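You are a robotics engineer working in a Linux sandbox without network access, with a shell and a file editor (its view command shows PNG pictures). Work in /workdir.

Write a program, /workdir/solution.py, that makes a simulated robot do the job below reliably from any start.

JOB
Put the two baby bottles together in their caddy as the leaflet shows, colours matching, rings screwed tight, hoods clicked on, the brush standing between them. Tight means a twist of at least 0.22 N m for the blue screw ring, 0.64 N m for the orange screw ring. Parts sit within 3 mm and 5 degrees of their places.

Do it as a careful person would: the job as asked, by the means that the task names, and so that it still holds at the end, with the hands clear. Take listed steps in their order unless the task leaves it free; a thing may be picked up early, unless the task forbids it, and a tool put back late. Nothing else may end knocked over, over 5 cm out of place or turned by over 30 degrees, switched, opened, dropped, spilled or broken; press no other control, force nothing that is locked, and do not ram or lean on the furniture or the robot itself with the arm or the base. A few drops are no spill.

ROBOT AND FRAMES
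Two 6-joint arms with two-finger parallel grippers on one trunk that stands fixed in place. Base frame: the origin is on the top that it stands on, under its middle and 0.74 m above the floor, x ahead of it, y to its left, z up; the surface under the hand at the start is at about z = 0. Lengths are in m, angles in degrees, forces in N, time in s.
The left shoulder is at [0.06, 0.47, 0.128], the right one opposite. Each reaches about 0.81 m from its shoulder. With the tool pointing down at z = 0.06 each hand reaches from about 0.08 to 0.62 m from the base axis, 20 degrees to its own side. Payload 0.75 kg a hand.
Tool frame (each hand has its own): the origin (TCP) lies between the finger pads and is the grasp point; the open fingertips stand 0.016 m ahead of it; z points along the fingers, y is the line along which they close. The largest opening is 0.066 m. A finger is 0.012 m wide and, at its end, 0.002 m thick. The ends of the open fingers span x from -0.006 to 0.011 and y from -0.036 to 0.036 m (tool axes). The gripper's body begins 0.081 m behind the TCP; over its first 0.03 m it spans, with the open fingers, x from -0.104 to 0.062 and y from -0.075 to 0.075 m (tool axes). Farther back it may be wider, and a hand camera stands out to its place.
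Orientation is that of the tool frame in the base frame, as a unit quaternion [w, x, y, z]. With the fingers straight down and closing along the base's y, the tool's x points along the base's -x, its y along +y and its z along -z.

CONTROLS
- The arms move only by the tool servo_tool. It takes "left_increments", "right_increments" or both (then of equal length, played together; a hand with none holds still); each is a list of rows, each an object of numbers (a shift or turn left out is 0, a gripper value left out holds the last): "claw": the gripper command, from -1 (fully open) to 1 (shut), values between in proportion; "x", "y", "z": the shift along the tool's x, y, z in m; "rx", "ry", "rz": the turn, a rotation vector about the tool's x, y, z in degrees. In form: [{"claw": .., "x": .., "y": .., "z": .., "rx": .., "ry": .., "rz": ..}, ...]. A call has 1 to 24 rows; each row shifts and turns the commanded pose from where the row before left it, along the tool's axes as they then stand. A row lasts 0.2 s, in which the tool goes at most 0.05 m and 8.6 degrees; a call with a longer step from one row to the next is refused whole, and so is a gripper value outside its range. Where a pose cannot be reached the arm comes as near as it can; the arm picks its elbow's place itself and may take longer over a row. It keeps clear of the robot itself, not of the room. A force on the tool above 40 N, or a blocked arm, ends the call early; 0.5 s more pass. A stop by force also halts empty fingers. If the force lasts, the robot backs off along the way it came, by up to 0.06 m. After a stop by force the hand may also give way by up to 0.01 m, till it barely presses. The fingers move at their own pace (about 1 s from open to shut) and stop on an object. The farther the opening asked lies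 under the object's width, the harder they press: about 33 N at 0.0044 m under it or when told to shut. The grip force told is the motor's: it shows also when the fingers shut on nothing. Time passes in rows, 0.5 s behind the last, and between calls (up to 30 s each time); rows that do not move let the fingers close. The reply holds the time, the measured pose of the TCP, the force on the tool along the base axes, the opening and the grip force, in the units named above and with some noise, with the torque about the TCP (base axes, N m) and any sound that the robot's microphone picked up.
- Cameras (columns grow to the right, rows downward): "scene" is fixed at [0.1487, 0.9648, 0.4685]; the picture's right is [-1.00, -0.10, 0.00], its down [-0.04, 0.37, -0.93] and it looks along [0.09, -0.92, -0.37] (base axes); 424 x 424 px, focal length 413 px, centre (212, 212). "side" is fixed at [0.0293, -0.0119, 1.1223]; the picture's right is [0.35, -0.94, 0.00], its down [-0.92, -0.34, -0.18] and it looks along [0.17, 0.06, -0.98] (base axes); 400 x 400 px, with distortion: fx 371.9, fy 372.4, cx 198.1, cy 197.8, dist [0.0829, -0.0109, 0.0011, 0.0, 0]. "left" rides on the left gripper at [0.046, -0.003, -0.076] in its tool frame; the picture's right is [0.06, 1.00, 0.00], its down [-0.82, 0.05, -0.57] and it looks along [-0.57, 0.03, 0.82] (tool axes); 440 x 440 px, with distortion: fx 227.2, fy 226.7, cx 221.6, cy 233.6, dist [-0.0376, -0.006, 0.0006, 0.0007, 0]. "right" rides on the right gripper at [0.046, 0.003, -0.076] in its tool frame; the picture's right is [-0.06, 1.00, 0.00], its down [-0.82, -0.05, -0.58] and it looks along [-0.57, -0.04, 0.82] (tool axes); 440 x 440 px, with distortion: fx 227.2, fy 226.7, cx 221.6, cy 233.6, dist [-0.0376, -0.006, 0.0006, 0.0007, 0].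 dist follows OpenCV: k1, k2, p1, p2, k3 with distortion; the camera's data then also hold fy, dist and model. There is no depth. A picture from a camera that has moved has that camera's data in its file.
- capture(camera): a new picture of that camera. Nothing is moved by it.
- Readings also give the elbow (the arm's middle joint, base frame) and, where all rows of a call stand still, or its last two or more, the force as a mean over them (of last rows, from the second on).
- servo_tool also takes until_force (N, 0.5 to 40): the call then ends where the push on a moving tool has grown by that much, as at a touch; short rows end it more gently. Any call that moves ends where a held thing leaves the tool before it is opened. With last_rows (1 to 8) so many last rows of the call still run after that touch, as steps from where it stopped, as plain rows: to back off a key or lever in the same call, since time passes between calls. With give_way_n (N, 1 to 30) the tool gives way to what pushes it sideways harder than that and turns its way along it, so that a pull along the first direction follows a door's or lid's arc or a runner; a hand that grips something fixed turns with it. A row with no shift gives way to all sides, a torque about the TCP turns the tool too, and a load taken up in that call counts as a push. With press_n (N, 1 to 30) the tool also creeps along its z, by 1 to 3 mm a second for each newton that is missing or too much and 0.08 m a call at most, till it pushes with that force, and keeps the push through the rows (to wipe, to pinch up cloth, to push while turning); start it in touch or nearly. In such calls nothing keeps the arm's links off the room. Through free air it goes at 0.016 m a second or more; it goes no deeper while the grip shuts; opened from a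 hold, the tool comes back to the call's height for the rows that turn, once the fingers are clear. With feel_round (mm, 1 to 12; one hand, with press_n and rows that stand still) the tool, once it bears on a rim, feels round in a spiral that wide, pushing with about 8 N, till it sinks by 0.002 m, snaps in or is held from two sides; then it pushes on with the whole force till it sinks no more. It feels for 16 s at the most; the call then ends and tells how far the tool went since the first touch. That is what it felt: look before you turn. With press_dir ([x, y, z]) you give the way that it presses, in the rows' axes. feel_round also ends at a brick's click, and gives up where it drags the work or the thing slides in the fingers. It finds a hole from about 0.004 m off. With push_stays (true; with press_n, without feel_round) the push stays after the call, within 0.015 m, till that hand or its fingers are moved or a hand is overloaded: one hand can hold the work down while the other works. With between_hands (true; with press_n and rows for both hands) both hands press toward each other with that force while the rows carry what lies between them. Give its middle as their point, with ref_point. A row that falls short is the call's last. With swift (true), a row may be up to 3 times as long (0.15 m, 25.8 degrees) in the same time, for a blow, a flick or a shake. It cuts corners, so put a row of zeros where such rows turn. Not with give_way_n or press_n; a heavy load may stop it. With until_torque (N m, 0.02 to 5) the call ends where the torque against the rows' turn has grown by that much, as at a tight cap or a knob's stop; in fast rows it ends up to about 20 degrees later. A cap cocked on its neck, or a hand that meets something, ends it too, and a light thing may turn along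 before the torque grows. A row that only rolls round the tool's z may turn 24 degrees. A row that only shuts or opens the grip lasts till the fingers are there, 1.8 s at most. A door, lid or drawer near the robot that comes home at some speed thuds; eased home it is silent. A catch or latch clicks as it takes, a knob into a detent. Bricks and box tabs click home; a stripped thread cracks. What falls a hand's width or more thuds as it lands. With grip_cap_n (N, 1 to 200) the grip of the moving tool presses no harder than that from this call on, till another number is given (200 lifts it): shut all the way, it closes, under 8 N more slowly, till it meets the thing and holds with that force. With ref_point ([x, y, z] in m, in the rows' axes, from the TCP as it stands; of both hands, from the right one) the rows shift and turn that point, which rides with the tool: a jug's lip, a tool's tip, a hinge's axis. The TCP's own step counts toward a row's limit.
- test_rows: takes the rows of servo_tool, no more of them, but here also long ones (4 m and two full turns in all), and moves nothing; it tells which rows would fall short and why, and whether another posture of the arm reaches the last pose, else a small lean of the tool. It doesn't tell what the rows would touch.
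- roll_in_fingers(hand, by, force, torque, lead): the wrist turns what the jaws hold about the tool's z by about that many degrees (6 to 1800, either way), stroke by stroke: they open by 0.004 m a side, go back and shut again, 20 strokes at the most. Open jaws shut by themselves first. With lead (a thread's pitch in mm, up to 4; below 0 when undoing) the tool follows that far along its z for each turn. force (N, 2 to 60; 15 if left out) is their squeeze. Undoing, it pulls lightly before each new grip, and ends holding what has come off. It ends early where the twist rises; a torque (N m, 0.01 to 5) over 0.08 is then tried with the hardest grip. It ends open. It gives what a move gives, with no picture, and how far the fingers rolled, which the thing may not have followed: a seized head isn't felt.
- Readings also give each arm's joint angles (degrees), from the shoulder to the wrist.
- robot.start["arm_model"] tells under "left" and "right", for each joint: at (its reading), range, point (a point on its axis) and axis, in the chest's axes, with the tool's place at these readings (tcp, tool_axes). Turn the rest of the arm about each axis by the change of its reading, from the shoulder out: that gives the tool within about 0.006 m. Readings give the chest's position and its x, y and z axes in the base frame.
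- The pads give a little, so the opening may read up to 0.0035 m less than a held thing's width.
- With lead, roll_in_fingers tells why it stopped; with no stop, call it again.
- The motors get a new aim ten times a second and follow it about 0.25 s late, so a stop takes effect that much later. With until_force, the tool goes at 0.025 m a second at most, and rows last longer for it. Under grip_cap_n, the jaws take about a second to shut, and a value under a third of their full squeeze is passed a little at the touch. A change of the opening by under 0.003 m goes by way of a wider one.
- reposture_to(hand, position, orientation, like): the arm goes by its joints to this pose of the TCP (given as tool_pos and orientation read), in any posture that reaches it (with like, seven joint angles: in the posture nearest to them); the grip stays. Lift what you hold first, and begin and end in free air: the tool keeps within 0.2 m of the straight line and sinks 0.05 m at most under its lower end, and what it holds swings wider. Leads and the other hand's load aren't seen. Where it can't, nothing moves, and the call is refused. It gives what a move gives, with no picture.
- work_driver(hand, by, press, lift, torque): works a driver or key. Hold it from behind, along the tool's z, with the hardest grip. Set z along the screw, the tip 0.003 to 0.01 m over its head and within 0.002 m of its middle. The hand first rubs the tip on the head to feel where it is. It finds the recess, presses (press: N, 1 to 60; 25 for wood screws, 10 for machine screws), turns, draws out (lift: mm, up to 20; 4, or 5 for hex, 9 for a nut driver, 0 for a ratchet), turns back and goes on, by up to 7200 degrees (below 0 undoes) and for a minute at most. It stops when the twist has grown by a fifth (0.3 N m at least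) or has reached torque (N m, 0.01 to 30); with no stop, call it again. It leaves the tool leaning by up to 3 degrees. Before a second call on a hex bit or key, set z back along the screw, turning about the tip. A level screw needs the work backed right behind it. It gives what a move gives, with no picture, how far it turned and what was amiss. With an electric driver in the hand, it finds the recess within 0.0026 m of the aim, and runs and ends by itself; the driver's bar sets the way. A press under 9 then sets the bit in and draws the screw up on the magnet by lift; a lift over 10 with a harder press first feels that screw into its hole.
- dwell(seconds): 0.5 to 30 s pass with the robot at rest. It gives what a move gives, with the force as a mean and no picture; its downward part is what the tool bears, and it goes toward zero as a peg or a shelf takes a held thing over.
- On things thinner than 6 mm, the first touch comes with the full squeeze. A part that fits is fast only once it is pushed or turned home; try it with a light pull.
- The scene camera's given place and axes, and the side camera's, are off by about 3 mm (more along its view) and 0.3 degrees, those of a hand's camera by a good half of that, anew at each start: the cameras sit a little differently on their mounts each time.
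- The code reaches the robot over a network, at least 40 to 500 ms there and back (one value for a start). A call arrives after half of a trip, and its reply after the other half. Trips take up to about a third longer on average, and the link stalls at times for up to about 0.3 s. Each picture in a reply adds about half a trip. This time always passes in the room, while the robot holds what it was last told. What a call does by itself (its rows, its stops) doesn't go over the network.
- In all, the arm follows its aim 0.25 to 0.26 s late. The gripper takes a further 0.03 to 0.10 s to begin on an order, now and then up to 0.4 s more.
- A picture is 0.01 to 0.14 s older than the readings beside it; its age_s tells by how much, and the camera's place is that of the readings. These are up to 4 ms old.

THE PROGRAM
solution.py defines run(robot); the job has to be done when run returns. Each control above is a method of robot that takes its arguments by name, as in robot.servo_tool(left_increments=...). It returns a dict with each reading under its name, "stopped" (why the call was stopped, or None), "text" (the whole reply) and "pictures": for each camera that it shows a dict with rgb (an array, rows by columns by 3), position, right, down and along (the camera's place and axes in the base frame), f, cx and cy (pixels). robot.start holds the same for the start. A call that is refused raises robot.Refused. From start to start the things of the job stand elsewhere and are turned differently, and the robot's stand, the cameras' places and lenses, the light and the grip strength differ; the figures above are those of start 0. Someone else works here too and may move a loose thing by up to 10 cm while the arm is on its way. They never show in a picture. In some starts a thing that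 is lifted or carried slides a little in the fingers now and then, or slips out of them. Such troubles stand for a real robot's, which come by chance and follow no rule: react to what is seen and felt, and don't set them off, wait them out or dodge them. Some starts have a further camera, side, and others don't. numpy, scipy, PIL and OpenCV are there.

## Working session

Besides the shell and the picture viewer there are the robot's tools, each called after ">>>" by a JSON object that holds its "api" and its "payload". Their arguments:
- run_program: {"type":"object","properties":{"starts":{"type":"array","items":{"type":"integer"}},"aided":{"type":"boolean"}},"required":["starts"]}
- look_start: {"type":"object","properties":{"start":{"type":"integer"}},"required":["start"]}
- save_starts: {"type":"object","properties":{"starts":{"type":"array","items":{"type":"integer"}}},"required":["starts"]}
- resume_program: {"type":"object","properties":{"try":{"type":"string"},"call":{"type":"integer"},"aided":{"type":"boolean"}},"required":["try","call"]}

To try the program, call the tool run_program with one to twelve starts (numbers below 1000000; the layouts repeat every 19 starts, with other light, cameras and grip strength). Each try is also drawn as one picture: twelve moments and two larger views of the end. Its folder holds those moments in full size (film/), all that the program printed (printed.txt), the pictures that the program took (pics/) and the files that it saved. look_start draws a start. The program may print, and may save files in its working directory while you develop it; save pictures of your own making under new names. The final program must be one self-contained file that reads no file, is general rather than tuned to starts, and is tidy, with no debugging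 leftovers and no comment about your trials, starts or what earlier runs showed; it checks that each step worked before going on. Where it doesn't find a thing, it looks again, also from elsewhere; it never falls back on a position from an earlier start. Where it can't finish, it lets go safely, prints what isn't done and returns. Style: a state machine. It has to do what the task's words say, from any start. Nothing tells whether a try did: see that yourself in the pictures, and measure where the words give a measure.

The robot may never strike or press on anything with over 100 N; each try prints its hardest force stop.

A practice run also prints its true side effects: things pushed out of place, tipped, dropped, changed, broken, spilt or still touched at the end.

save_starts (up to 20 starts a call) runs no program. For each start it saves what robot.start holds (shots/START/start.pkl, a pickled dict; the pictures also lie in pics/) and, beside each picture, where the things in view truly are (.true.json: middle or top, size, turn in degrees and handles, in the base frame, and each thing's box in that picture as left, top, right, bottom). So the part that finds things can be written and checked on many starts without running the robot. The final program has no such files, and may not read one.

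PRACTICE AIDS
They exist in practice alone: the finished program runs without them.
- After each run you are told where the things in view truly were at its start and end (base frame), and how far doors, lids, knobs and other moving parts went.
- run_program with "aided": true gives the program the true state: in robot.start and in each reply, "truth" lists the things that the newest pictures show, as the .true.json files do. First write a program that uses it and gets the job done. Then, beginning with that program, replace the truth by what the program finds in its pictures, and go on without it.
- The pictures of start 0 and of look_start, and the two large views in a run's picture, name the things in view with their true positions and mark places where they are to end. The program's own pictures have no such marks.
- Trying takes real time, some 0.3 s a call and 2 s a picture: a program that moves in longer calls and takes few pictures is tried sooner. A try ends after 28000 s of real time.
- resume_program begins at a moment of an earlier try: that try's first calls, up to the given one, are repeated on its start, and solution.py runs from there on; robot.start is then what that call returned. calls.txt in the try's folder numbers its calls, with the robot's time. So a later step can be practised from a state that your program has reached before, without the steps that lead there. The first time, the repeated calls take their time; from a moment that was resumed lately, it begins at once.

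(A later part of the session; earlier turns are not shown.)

>>> {"api": "run_program", "payload": {"starts": [200,201,202,203,204,205,206,207,208,209,210,211]}}

```text
start 200: the program ran to its end; ended at 1186 s after 590 calls; force stops 0; side effects: none; picture: runs/041_start200/film.png
truly, at the start (base frame, m): bottle caddy middle [0.229, -0.048, 0.015], turned -96.0 degrees; blue feeding bottle middle [0.412, 0.124, 0.059], turned -78.0 degrees; green vent tube middle [0.39, -0.309, 0.038], turned 7.0 degrees; bottle teat middle [0.286, 0.145, 0.022], turned 3.0 degrees; orange feeding bottle middle [0.276, -0.221, 0.059], turned 69.0 degrees; green vent tube middle [0.409, -0.139, 0.038], turned -36.0 degrees; bottle teat middle [0.113, -0.123, 0.022], turned 93.0 degrees; teat brush middle [0.389, -0.037, 0.082], turned -92.0 degrees; blue screw ring middle [0.078, 0.132, 0.014], turned -76.0 degrees; blue bottle hood middle [0.242, 0.249, 0.025], turned 78.0 degrees; orange screw ring middle [0.144, -0.336, 0.014], turned 171.0 degrees; orange bottle hood middle [0.243, -0.363, 0.025], turned 39.0 degrees; drip stand middle [0.389, -0.037, 0.035], turned -92.0 degrees; leaflet middle [0.577, -0.039, 0.133], turned -88.0 degrees
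truly, at the end (base frame, m): bottle caddy middle [0.228, -0.046, 0.015], turned -96.0 degrees; blue feeding bottle middle [0.236, 0.021, 0.067], turned 180.0 degrees; green vent tube middle [0.223, -0.114, 0.102], turned -162.0 degrees; bottle teat middle [0.235, 0.021, 0.157], turned -95.0 degrees; orange feeding bottle middle [0.222, -0.114, 0.067], turned -110.0 degrees; green vent tube middle [0.236, 0.021, 0.102], turned -112.0 degrees; bottle teat middle [0.223, -0.114, 0.157], turned -53.0 degrees; teat brush middle [0.228, -0.046, 0.084], turned 134.0 degrees; blue screw ring middle [0.236, 0.021, 0.129], turned 61.0 degrees; blue bottle hood middle [0.236, 0.021, 0.16], turned 121.0 degrees; orange screw ring middle [0.222, -0.114, 0.129], turned 112.0 degrees; orange bottle hood middle [0.222, -0.114, 0.16], turned 146.0 degrees; mug middle [0.59, -0.6, 0.048], turned -82.0 degrees
put_down: the orange ring does not go down to its place
check_seat: the orange hood does not sit in its place
The job is done.

start 201: the program ran to its end; ended at 918 s after 531 calls; force stops 0; side effects: none; picture: runs/041_start201/film.png
truly, at the start (base frame, m): bottle caddy middle [0.251, -0.027, 0.015], turned -96.0 degrees; blue feeding bottle middle [0.433, 0.15, 0.059], turned -100.0 degrees; green vent tube middle [0.462, -0.097, 0.038], turned -104.0 degrees; bottle teat middle [0.287, 0.248, 0.022], turned -28.0 degrees; orange feeding bottle middle [0.379, -0.249, 0.059], turned -144.0 degrees; green vent tube middle [0.391, -0.159, 0.038], turned -149.0 degrees; bottle teat middle [0.103, -0.263, 0.022], turned -163.0 degrees; teat brush middle [0.366, -0.019, 0.082], turned -93.0 degrees; blue screw ring middle [0.344, 0.159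, 0.014], turned 113.0 degrees; blue bottle hood middle [0.406, 0.274, 0.025], turned -169.0 degrees; orange screw ring middle [0.251, -0.277, 0.014], turned -158.0 degrees; orange bottle hood middle [0.439, -0.351, 0.025], turned 87.0 degrees; drip stand middle [0.366, -0.019, 0.035], turned -93.0 degrees; leaflet middle [0.626, -0.077, 0.133], turned -89.0 degrees
truly, at the end (base frame, m): bottle caddy middle [0.249, -0.029, 0.015], turned -97.0 degrees; blue feeding bottle middle [0.258, 0.039, 0.067], turned 29.0 degrees; bottle teat middle [0.258, 0.038, 0.157], turned 119.0 degrees; orange feeding bottle middle [0.24, -0.096, 0.067], turned 144.0 degrees; green vent tube middle [0.24, -0.096, 0.102], turned 134.0 degrees; bottle teat middle [0.24, -0.096, 0.157], turned 90.0 degrees; teat brush middle [0.249, -0.029, 0.084], turned -47.0 degrees; blue screw ring middle [0.258, 0.039, 0.129], turned 83.0 degrees; blue bottle hood middle [0.258, 0.039, 0.16], turned 161.0 degrees; orange screw ring middle [0.24, -0.096, 0.129], turned -42.0 degrees; orange bottle hood middle [0.24, -0.096, 0.16], turned 134.0 degrees
survey: not everything was found
The job is done.

start 202: the program ran to its end; ended at 863 s after 457 calls; force stops 0; side effects: none; picture: runs/041_start202/film.png
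truly, at the start (base frame, m): bottle caddy middle [0.29, 0.03, 0.015], turned -101.0 degrees; blue feeding bottle middle [0.427, 0.146, 0.059], turned -104.0 degrees; green vent tube middle [0.309, -0.204, 0.038], turned -13.0 degrees; bottle teat middle [0.113, 0.144, 0.022], turned -93.0 degrees; orange feeding bottle middle [0.408, -0.18, 0.059], turned -128.0 degrees; green vent tube middle [0.441, 0.052, 0.014], turned -166.0 degrees; bottle teat middle [0.322, -0.286, 0.022], turned -174.0 degrees; teat brush middle [0.427, -0.017, 0.082], turned -74.0 degrees; blue screw ring middle [0.257, 0.221, 0.014], turned 14.0 degrees; blue bottle hood middle [0.283, 0.321, 0.025], turned -37.0 degrees; orange screw ring middle [0.157, -0.214, 0.014], turned 98.0 degrees; orange bottle hood middle [0.247, -0.299, 0.025], turned 102.0 degrees; drip stand middle [0.427, -0.017, 0.035], turned -74.0 degrees; leaflet middle [0.611, 0.002, 0.133], turned -89.0 degrees
truly, at the end (base frame, m): bottle caddy middle [0.289, 0.031, 0.015], turned -101.0 degrees; blue feeding bottle middle [0.303, 0.097, 0.067], turned 166.0 degrees; green vent tube middle [0.275, -0.037, 0.102], turned -86.0 degrees; bottle teat middle [0.303, 0.097, 0.157], turned -144.0 degrees; orange feeding bottle middle [0.276, -0.036, 0.067], turned 173.0 degrees; green vent tube middle [0.303, 0.097, 0.102], turned -152.0 degrees; bottle teat middle [0.275, -0.037, 0.157], turned 113.0 degrees; teat brush middle [0.29, 0.03, 0.084], turned -41.0 degrees; blue screw ring middle [0.303, 0.097, 0.129], turned 121.0 degrees; blue bottle hood middle [0.303, 0.097, 0.16], turned -53.0 degrees; orange screw ring middle [0.276, -0.036, 0.129], turned 156.0 degrees; orange bottle hood middle [0.276, -0.036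, 0.16], turned 46.0 degrees
The job is done.

start 203: the program ran to its end; ended at 1123 s after 553 calls; force stops 0; side effects: none; picture: runs/041_start203/film.png
truly, at the start (base frame, m): bottle caddy middle [0.185, 0.028, 0.015], turned -91.0 degrees; blue feeding bottle middle [0.335, 0.236, 0.059], turned 74.0 degrees; green vent tube middle [0.347, 0.346, 0.038], turned 140.0 degrees; bottle teat middle [0.138, 0.199, 0.022], turned -152.0 degrees; orange feeding bottle middle [0.297, -0.119, 0.059], turned -119.0 degrees; green vent tube middle [0.073, -0.091, 0.038], turned 180.0 degrees; bottle teat middle [0.184, -0.355, 0.022], turned -5.0 degrees; teat brush middle [0.317, 0.089, 0.082], turned -95.0 degrees; blue screw ring middle [0.058, 0.231, 0.014], turned -79.0 degrees; blue bottle hood middle [0.243, 0.382, 0.025], turned 96.0 degrees; orange screw ring middle [0.128, -0.204, 0.014], turned -154.0 degrees; orange bottle hood middle [0.291, -0.25, 0.025], turned 61.0 degrees; drip stand middle [0.317, 0.089, 0.035], turned -95.0 degrees; leaflet middle [0.499, -0.041, 0.133], turned -100.0 degrees
truly, at the end (base frame, m): bottle caddy middle [0.185, 0.026, 0.015], turned -91.0 degrees; blue feeding bottle middle [0.186, 0.093, 0.067], turned 147.0 degrees; green vent tube middle [0.185, 0.094, 0.102], turned -142.0 degrees; bottle teat middle [0.186, 0.094, 0.157], turned -48.0 degrees; orange feeding bottle middle [0.183, -0.042, 0.067], turned 165.0 degrees; green vent tube middle [0.183, -0.041, 0.102], turned 63.0 degrees; bottle teat middle [0.183, -0.041, 0.157], turned -147.0 degrees; teat brush middle [0.185, 0.026, 0.084], turned -124.0 degrees; blue screw ring middle [0.186, 0.093, 0.129], turned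 -113.0 degrees; blue bottle hood middle [0.186, 0.093, 0.16], turned 64.0 degrees; orange screw ring middle [0.183, -0.042, 0.129], turned -49.0 degrees; orange bottle hood middle [0.183, -0.042, 0.16], turned 49.0 degrees; mug middle [0.54, -0.5, 0.048], turned -82.0 degrees
approach: the cream teat is not where it was
The job is done.

start 204: the program ran to its end; ended at 869 s after 474 calls; force stops 0; side effects: none; picture: runs/041_start204/film.png
truly, at the start (base frame, m): bottle caddy middle [0.223, -0.056, 0.015], turned -86.0 degrees; blue feeding bottle middle [0.372, 0.142, 0.059], turned -71.0 degrees; green vent tube middle [0.358, -0.092, 0.05], turned 154.0 degrees; bottle teat middle [0.17, 0.135, 0.022], turned -66.0 degrees; orange feeding bottle middle [0.426, -0.239, 0.059], turned -24.0 degrees; green vent tube middle [0.257, 0.15, 0.038], turned 70.0 degrees; bottle teat middle [0.112, -0.046, 0.022], turned -5.0 degrees; teat brush middle [0.359, -0.007, 0.082], turned -69.0 degrees; blue screw ring middle [0.171, 0.223, 0.014], turned 81.0 degrees; blue bottle hood middle [0.262, 0.246, 0.025], turned 55.0 degrees; orange screw ring middle [0.325, -0.257, 0.014], turned 122.0 degrees; orange bottle hood middle [0.339, -0.378, 0.025], turned 46.0 degrees; drip stand middle [0.359, -0.007, 0.035], turned -69.0 degrees; leaflet middle [0.584, -0.036, 0.133], turned -91.0 degrees
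truly, at the end (base frame, m): bottle caddy middle [0.222, -0.056, 0.015], turned -85.0 degrees; blue feeding bottle middle [0.216, 0.012, 0.067], turned 178.0 degrees; green vent tube middle [0.228, -0.124, 0.102], turned 25.0 degrees; bottle teat middle [0.216, 0.012, 0.157], turned -116.0 degrees; orange feeding bottle middle [0.228, -0.123, 0.067], turned -140.0 degrees; green vent tube middle [0.216, 0.012, 0.102], turned -27.0 degrees; bottle teat middle [0.229, -0.124, 0.157], turned -166.0 degrees; teat brush middle [0.222, -0.056, 0.084], turned -40.0 degrees; blue screw ring middle [0.216, 0.012, 0.129], turned -129.0 degrees; blue bottle hood middle [0.216, 0.012, 0.16], turned 69.0 degrees; orange screw ring middle [0.228, -0.123, 0.129], turned -174.0 degrees; orange bottle hood middle [0.228, -0.123, 0.16], turned 80.0 degrees; mug middle [0.59, -0.6, 0.048], turned -82.0 degrees
The job is done.

start 205: the program ran to its end; ended at 911 s after 501 calls; force stops 0; side effects: none; picture: runs/041_start205/film.png
truly, at the start (base frame, m): bottle caddy middle [0.277, -0.043, 0.015], turned -89.0 degrees; blue feeding bottle middle [0.354, 0.122, 0.059], turned -72.0 degrees; green vent tube middle [0.435, 0.029, 0.038], turned 6.0 degrees; bottle teat middle [0.11, 0.146, 0.022], turned -9.0 degrees; orange feeding bottle middle [0.333, -0.253, 0.059], turned -74.0 degrees; green vent tube middle [0.224, -0.232, 0.038], turned 22.0 degrees; bottle teat middle [0.082, -0.064, 0.022], turned -140.0 degrees; teat brush middle [0.405, -0.027, 0.082], turned -62.0 degrees; blue screw ring middle [0.271, 0.261, 0.014], turned 113.0 degrees; blue bottle hood middle [0.451, 0.162, 0.025], turned 123.0 degrees; orange screw ring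 middle [0.127, -0.282, 0.014], turned 179.0 degrees; orange bottle hood middle [0.26, -0.357, 0.025], turned 96.0 degrees; drip stand middle [0.405, -0.027, 0.035], turned -62.0 degrees; leaflet middle [0.632, -0.106, 0.133], turned -89.0 degrees
truly, at the end (base frame, m): bottle caddy middle [0.277, -0.043, 0.015], turned -90.0 degrees; blue feeding bottle middle [0.277, 0.025, 0.067], turned -165.0 degrees; green vent tube middle [0.278, 0.025, 0.102], turned -101.0 degrees; bottle teat middle [0.278, 0.025, 0.157], turned -46.0 degrees; orange feeding bottle middle [0.278, -0.111, 0.067], turned -150.0 degrees; green vent tube middle [0.278, -0.111, 0.102], turned -68.0 degrees; bottle teat middle [0.279, -0.111, 0.157], turned 100.0 degrees; teat brush middle [0.277, -0.043, 0.084], turned -18.0 degrees; blue screw ring middle [0.277, 0.025, 0.129], turned -108.0 degrees; blue bottle hood middle [0.277, 0.025, 0.16], turned 136.0 degrees; orange screw ring middle [0.278, -0.111, 0.129], turned -133.0 degrees; orange bottle hood middle [0.278, -0.111, 0.16], turned 127.0 degrees
approach: the orange hood is not where it was
The job is done.

start 206: the program ran to its end; ended at 972 s after 521 calls; force stops 0; side effects: none; picture: runs/041_start206/film.png
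truly, at the start (base frame, m): bottle caddy middle [0.285, -0.05, 0.015], turned -90.0 degrees; blue feeding bottle middle [0.353, 0.123, 0.059], turned -67.0 degrees; green vent tube middle [0.417, -0.093, 0.05], turned 52.0 degrees; bottle teat middle [0.128, -0.145, 0.022], turned 99.0 degrees; orange feeding bottle middle [0.38, -0.204, 0.059], turned -68.0 degrees; green vent tube middle [0.203, -0.04, 0.038], turned -108.0 degrees; bottle teat middle [0.177, -0.311, 0.022], turned 133.0 degrees; teat brush middle [0.427, -0.028, 0.082], turned -67.0 degrees; blue screw ring middle [0.186, 0.159, 0.014], turned 75.0 degrees; blue bottle hood middle [0.242, 0.261, 0.025], turned 74.0 degrees; orange screw ring middle [0.268, -0.274, 0.014], turned -90.0 degrees; orange bottle hood middle [0.306, -0.386, 0.025], turned 76.0 degrees; drip stand middle [0.427, -0.028, 0.035], turned -67.0 degrees; leaflet middle [0.612, 0.062, 0.133], turned -89.0 degrees
truly, at the end (base frame, m): bottle caddy middle [0.284, -0.05, 0.015], turned -91.0 degrees; blue feeding bottle middle [0.285, 0.017, 0.067], turned -149.0 degrees; green vent tube middle [0.284, -0.117, 0.102], turned 2.0 degrees; bottle teat middle [0.285, 0.017, 0.157], turned -103.0 degrees; orange feeding bottle middle [0.284, -0.117, 0.067], turned -150.0 degrees; green vent tube middle [0.284, 0.017, 0.102], turned 128.0 degrees; bottle teat middle [0.284, -0.118, 0.157], turned 63.0 degrees; teat brush middle [0.284, -0.05, 0.084], turned -37.0 degrees; blue screw ring middle [0.285, 0.017, 0.129], turned -132.0 degrees; blue bottle hood middle [0.285, 0.017, 0.16], turned 120.0 degrees; orange screw ring middle [0.284, -0.117, 0.129], turned -16.0 degrees; orange bottle hood middle [0.284, -0.117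, 0.16], turned 68.0 degrees
check_seat: the green tube does not sit in its place
grasp: the fingers did not close on the blue ring
The job is done.

start 207: the program ran to its end; ended at 1079 s after 566 calls; force stops 0; side effects: none; picture: runs/041_start207/film.png
truly, at the start (base frame, m): bottle caddy middle [0.248, -0.013, 0.015], turned -95.0 degrees; blue feeding bottle middle [0.353, 0.142, 0.059], turned -90.0 degrees; green vent tube middle [0.452, 0.215, 0.038], turned 138.0 degrees; bottle teat middle [0.08, 0.146, 0.022], turned -143.0 degrees; orange feeding bottle middle [0.36, -0.196, 0.059], turned -97.0 degrees; green vent tube middle [0.468, 0.019, 0.038], turned 134.0 degrees; bottle teat middle [0.468, -0.071, 0.022], turned -106.0 degrees; teat brush middle [0.373, -0.021, 0.082], turned -91.0 degrees; blue screw ring middle [0.203, 0.279, 0.014], turned -128.0 degrees; blue bottle hood middle [0.339, 0.288, 0.025], turned 88.0 degrees; orange screw ring middle [0.145, -0.168, 0.014], turned -66.0 degrees; orange bottle hood middle [0.394, -0.297, 0.025], turned 88.0 degrees; drip stand middle [0.373, -0.021, 0.035], turned -91.0 degrees; leaflet middle [0.618, -0.006, 0.133], turned -89.0 degrees
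truly, at the end (base frame, m): bottle caddy middle [0.247, -0.012, 0.015], turned -95.0 degrees; blue feeding bottle middle [0.252, 0.056, 0.067], turned 91.0 degrees; green vent tube middle [0.252, 0.055, 0.102], turned -52.0 degrees; bottle teat middle [0.252, 0.055, 0.157], turned 102.0 degrees; orange feeding bottle middle [0.242, -0.079, 0.067], turned -166.0 degrees; green vent tube middle [0.243, -0.079, 0.102], turned 50.0 degrees; bottle teat middle [0.242, -0.079, 0.157], turned 169.0 degrees; teat brush middle [0.248, -0.012, 0.084], turned -45.0 degrees; blue screw ring middle [0.252, 0.056, 0.129], turned -91.0 degrees; blue bottle hood middle [0.252, 0.056, 0.16], turned 55.0 degrees; orange screw ring middle [0.242, -0.079, 0.129], turned 21.0 degrees; orange bottle hood middle [0.242, -0.079, 0.16], turned 108.0 degrees; mug middle [0.64, -0.55, 0.048], turned -82.0 degrees
grasp: the fingers did not close on the orange ring
carry: right arm: stopped in row 9 (right hand): the held thing left the tool
The job is done.

start 208: the program ran to its end; ended at 957 s after 512 calls; force stops 0; side effects: none; picture: runs/041_start208/film.png
truly, at the start (base frame, m): bottle caddy middle [0.17, -0.064, 0.015], turned -99.0 degrees; blue feeding bottle middle [0.315, 0.13, 0.059], turned -144.0 degrees; green vent tube middle [0.067, -0.147, 0.038], turned 117.0 degrees; bottle teat middle [0.199, 0.126, 0.022], turned -16.0 degrees; orange feeding bottle middle [0.319, -0.233, 0.059], turned 41.0 degrees; green vent tube middle [0.072, 0.131, 0.038], turned -8.0 degrees; bottle teat middle [0.008, -0.316, 0.022], turned -78.0 degrees; teat brush middle [0.292, -0.097, 0.082], turned -100.0 degrees; blue screw ring middle [0.135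, 0.221, 0.014], turned 108.0 degrees; blue bottle hood middle [0.27, 0.255, 0.025], turned 78.0 degrees; orange screw ring middle [0.139, -0.242, 0.014], turned 112.0 degrees; orange bottle hood middle [0.29, -0.369, 0.025], turned 77.0 degrees; drip stand middle [0.292, -0.097, 0.035], turned -100.0 degrees; leaflet middle [0.529, -0.08, 0.133], turned -89.0 degrees
truly, at the end (base frame, m): bottle caddy middle [0.17, -0.064, 0.015], turned -99.0 degrees; blue feeding bottle middle [0.181, 0.003, 0.067], turned 114.0 degrees; green vent tube middle [0.159, -0.13, 0.102], turned 10.0 degrees; bottle teat middle [0.18, 0.003, 0.157], turned -98.0 degrees; orange feeding bottle middle [0.158, -0.13, 0.067], turned -21.0 degrees; green vent tube middle [0.18, 0.003, 0.102], turned -60.0 degrees; bottle teat middle [0.158, -0.13, 0.157], turned -49.0 degrees; teat brush middle [0.17, -0.064, 0.084], turned 33.0 degrees; blue screw ring middle [0.181, 0.003, 0.129], turned -133.0 degrees; blue bottle hood middle [0.181, 0.003, 0.16], turned 48.0 degrees; orange screw ring middle [0.158, -0.13, 0.129], turned -141.0 degrees; orange bottle hood middle [0.158, -0.13, 0.16], turned 97.0 degrees; mug middle [0.54, -0.6, 0.048], turned -82.0 degrees
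check_seat: the cream teat does not sit in its place
The job is done.

start 209: the program ran to its end; ended at 828 s after 498 calls; force stops 0; side effects: none; picture: runs/041_start209/film.png
truly, at the start (base frame, m): bottle caddy middle [0.302, 0.015, 0.015], turned -94.0 degrees; blue feeding bottle middle [0.402, 0.244, 0.059], turned -108.0 degrees; green vent tube middle [0.456, 0.126, 0.038], turned 84.0 degrees; bottle teat middle [0.234, 0.235, 0.022], turned -96.0 degrees; orange feeding bottle middle [0.428, -0.167, 0.059], turned 155.0 degrees; green vent tube middle [0.476, -0.089, 0.038], turned -93.0 degrees; bottle teat middle [0.092, -0.043, 0.022], turned -161.0 degrees; teat brush middle [0.423, 0.042, 0.082], turned -76.0 degrees; blue screw ring middle [0.127, 0.245, 0.014], turned 82.0 degrees; blue bottle hood middle [0.341, 0.386, 0.025], turned -40.0 degrees; orange screw ring middle [0.179, -0.265, 0.014], turned -74.0 degrees; orange bottle hood middle [0.465, -0.278, 0.025], turned 5.0 degrees; drip stand middle [0.423, 0.042, 0.035], turned -76.0 degrees; leaflet middle [0.632, 0.113, 0.133], turned -92.0 degrees
truly, at the end (base frame, m): bottle caddy middle [0.301, 0.015, 0.015], turned -95.0 degrees; blue feeding bottle middle [0.307, 0.083, 0.067], turned 145.0 degrees; green vent tube middle [0.307, 0.083, 0.102], turned -16.0 degrees; bottle teat middle [0.307, 0.083, 0.157], turned 179.0 degrees; orange feeding bottle middle [0.295, -0.052, 0.067], turned 79.0 degrees; green vent tube middle [0.296, -0.051, 0.102], turned -106.0 degrees; bottle teat middle [0.296, -0.052, 0.157], turned 94.0 degrees; teat brush middle [0.301, 0.015, 0.084], turned -105.0 degrees; blue screw ring middle [0.307, 0.083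, 0.129], turned -152.0 degrees; blue bottle hood middle [0.307, 0.083, 0.16], turned -56.0 degrees; orange screw ring middle [0.295, -0.052, 0.129], turned 2.0 degrees; orange bottle hood middle [0.295, -0.052, 0.16], turned 39.0 degrees; mug middle [0.64, -0.5, 0.048], turned -82.0 degrees
The job is done.

start 210: the program ran to its end; ended at 759 s after 452 calls; force stops 0; side effects: none; picture: runs/041_start210/film.png
truly, at the start (base frame, m): bottle caddy middle [0.259, -0.048, 0.015], turned -89.0 degrees; blue feeding bottle middle [0.377, 0.107, 0.059], turned 6.0 degrees; green vent tube middle [0.395, 0.0, 0.049], turned 68.0 degrees; bottle teat middle [0.027, 0.202, 0.022], turned -101.0 degrees; orange feeding bottle middle [0.402, -0.255, 0.059], turned -104.0 degrees; green vent tube middle [0.471, 0.056, 0.038], turned -174.0 degrees; bottle teat middle [0.156, -0.161, 0.022], turned -45.0 degrees; teat brush middle [0.39, -0.087, 0.082], turned -110.0 degrees; blue screw ring middle [0.248, 0.157, 0.014], turned 22.0 degrees; blue bottle hood middle [0.35, 0.219, 0.025], turned 95.0 degrees; orange screw ring middle [0.254, -0.34, 0.014], turned 129.0 degrees; orange bottle hood middle [0.409, -0.34, 0.025], turned 72.0 degrees; drip stand middle [0.39, -0.087, 0.035], turned -110.0 degrees; leaflet middle [0.623, -0.01, 0.133], turned -93.0 degrees
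truly, at the end (base frame, m): bottle caddy middle [0.258, -0.048, 0.015], turned -89.0 degrees; blue feeding bottle middle [0.257, 0.019, 0.067], turned -93.0 degrees; green vent tube middle [0.261, -0.116, 0.102], turned -84.0 degrees; bottle teat middle [0.257, 0.02, 0.157], turned 112.0 degrees; orange feeding bottle middle [0.261, -0.116, 0.067], turned -165.0 degrees; green vent tube middle [0.257, 0.02, 0.102], turned 17.0 degrees; bottle teat middle [0.261, -0.116, 0.157], turned -138.0 degrees; teat brush middle [0.258, -0.048, 0.084], turned 177.0 degrees; blue screw ring middle [0.257, 0.019, 0.129], turned 145.0 degrees; blue bottle hood middle [0.257, 0.019, 0.16], turned 153.0 degrees; orange screw ring middle [0.261, -0.116, 0.129], turned -119.0 degrees; orange bottle hood middle [0.261, -0.116, 0.16], turned 106.0 degrees
The job is done.

start 211: the program ran to its end; ended at 870 s after 471 calls; force stops 0; side effects: none; picture: runs/041_start211/film.png
truly, at the start (base frame, m): bottle caddy middle [0.28, -0.109, 0.015], turned -90.0 degrees; blue feeding bottle middle [0.376, 0.016, 0.059], turned -101.0 degrees; green vent tube middle [0.462, -0.018, 0.038], turned 160.0 degrees; bottle teat middle [0.242, 0.217, 0.022], turned -170.0 degrees; orange feeding bottle middle [0.404, -0.317, 0.059], turned -119.0 degrees; green vent tube middle [0.461, 0.082, 0.038], turned 167.0 degrees; bottle teat middle [0.166, -0.098, 0.022], turned 20.0 degrees; teat brush middle [0.381, -0.114, 0.082], turned -94.0 degrees; blue screw ring middle [0.158, 0.038, 0.014], turned 20.0 degrees; blue bottle hood middle [0.402, 0.161, 0.025], turned 97.0 degrees; orange screw ring middle [0.266, -0.305, 0.014], turned 116.0 degrees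; orange bottle hood middle [0.366, -0.431, 0.025], turned 95.0 degrees; drip stand middle [0.381, -0.114, 0.035], turned -94.0 degrees; leaflet middle [0.619, -0.119, 0.133], turned -94.0 degrees
truly, at the end (base frame, m): bottle caddy middle [0.28, -0.11, 0.015], turned -90.0 degrees; blue feeding bottle middle [0.281, -0.042, 0.067], turned 165.0 degrees; green vent tube middle [0.28, -0.178, 0.102], turned -24.0 degrees; bottle teat middle [0.281, -0.042, 0.157], turned 149.0 degrees; orange feeding bottle middle [0.28, -0.178, 0.067], turned 175.0 degrees; bottle teat middle [0.28, -0.178, 0.157], turned -90.0 degrees; teat brush middle [0.28, -0.11, 0.084], turned -109.0 degrees; blue screw ring middle [0.281, -0.042, 0.129], turned 110.0 degrees; blue bottle hood middle [0.281, -0.042, 0.16], turned 99.0 degrees; orange screw ring middle [0.28, -0.178, 0.129], turned -136.0 degrees; orange bottle hood middle [0.28, -0.178, 0.16], turned 127.0 degrees
The job is done.
```

```bash
cd /workdir; md5sum solution.py keep/v2.py; for s in 201 211; do ls runs/041_start$s/film | tr '\n' ' '; echo; python -c "
from PIL import Image
print(Image.open('runs/041_start$s/film.png').size)"; ls runs/041_start$s/pics | wc -l; done; ls runs/041_start201
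```

```text
ec98f12b856a9f368a7fc1ddce09412c  solution.py
ec98f12b856a9f368a7fc1ddce09412c  keep/v2.py
00_0s.png 01_26s.png 02_63s.png 03_119s.png 04_173s.png 05_216s.png 06_304s.png 07_381s.png 08_534s.png 09_660s.png 10_859s.png 11_918s.png 
(1280, 1000)
190
00_0s.png 01_27s.png 02_65s.png 03_110s.png 04_165s.png 05_205s.png 06_289s.png 07_363s.png 08_499s.png 09_619s.png 10_817s.png 11_870s.png 
(1280, 1000)
168
calls.txt
film
film.png
pics
printed.txt
solution.py
```

View /workdir/runs/041_start201/film.png

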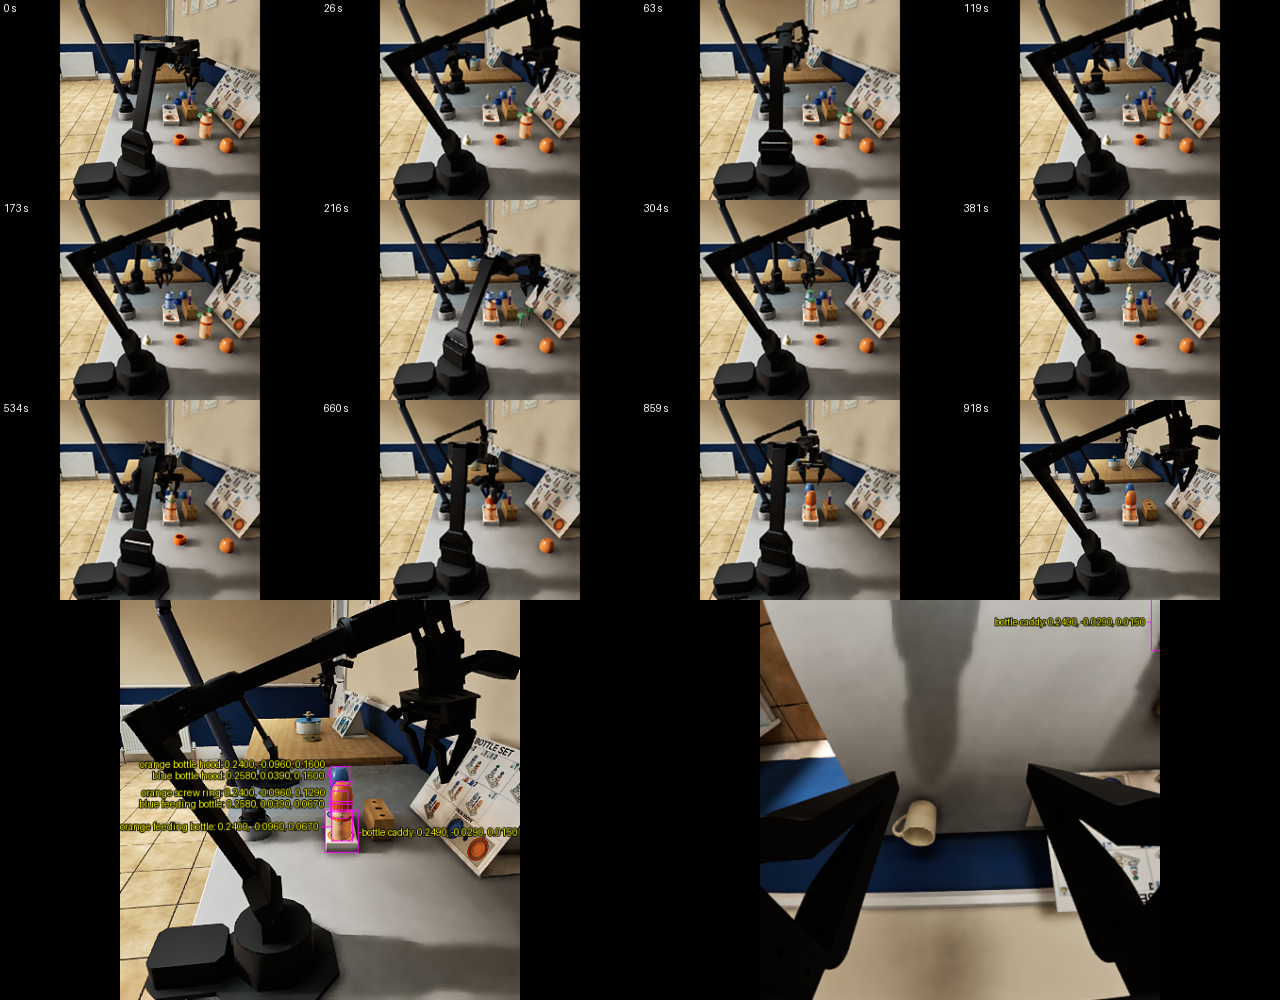

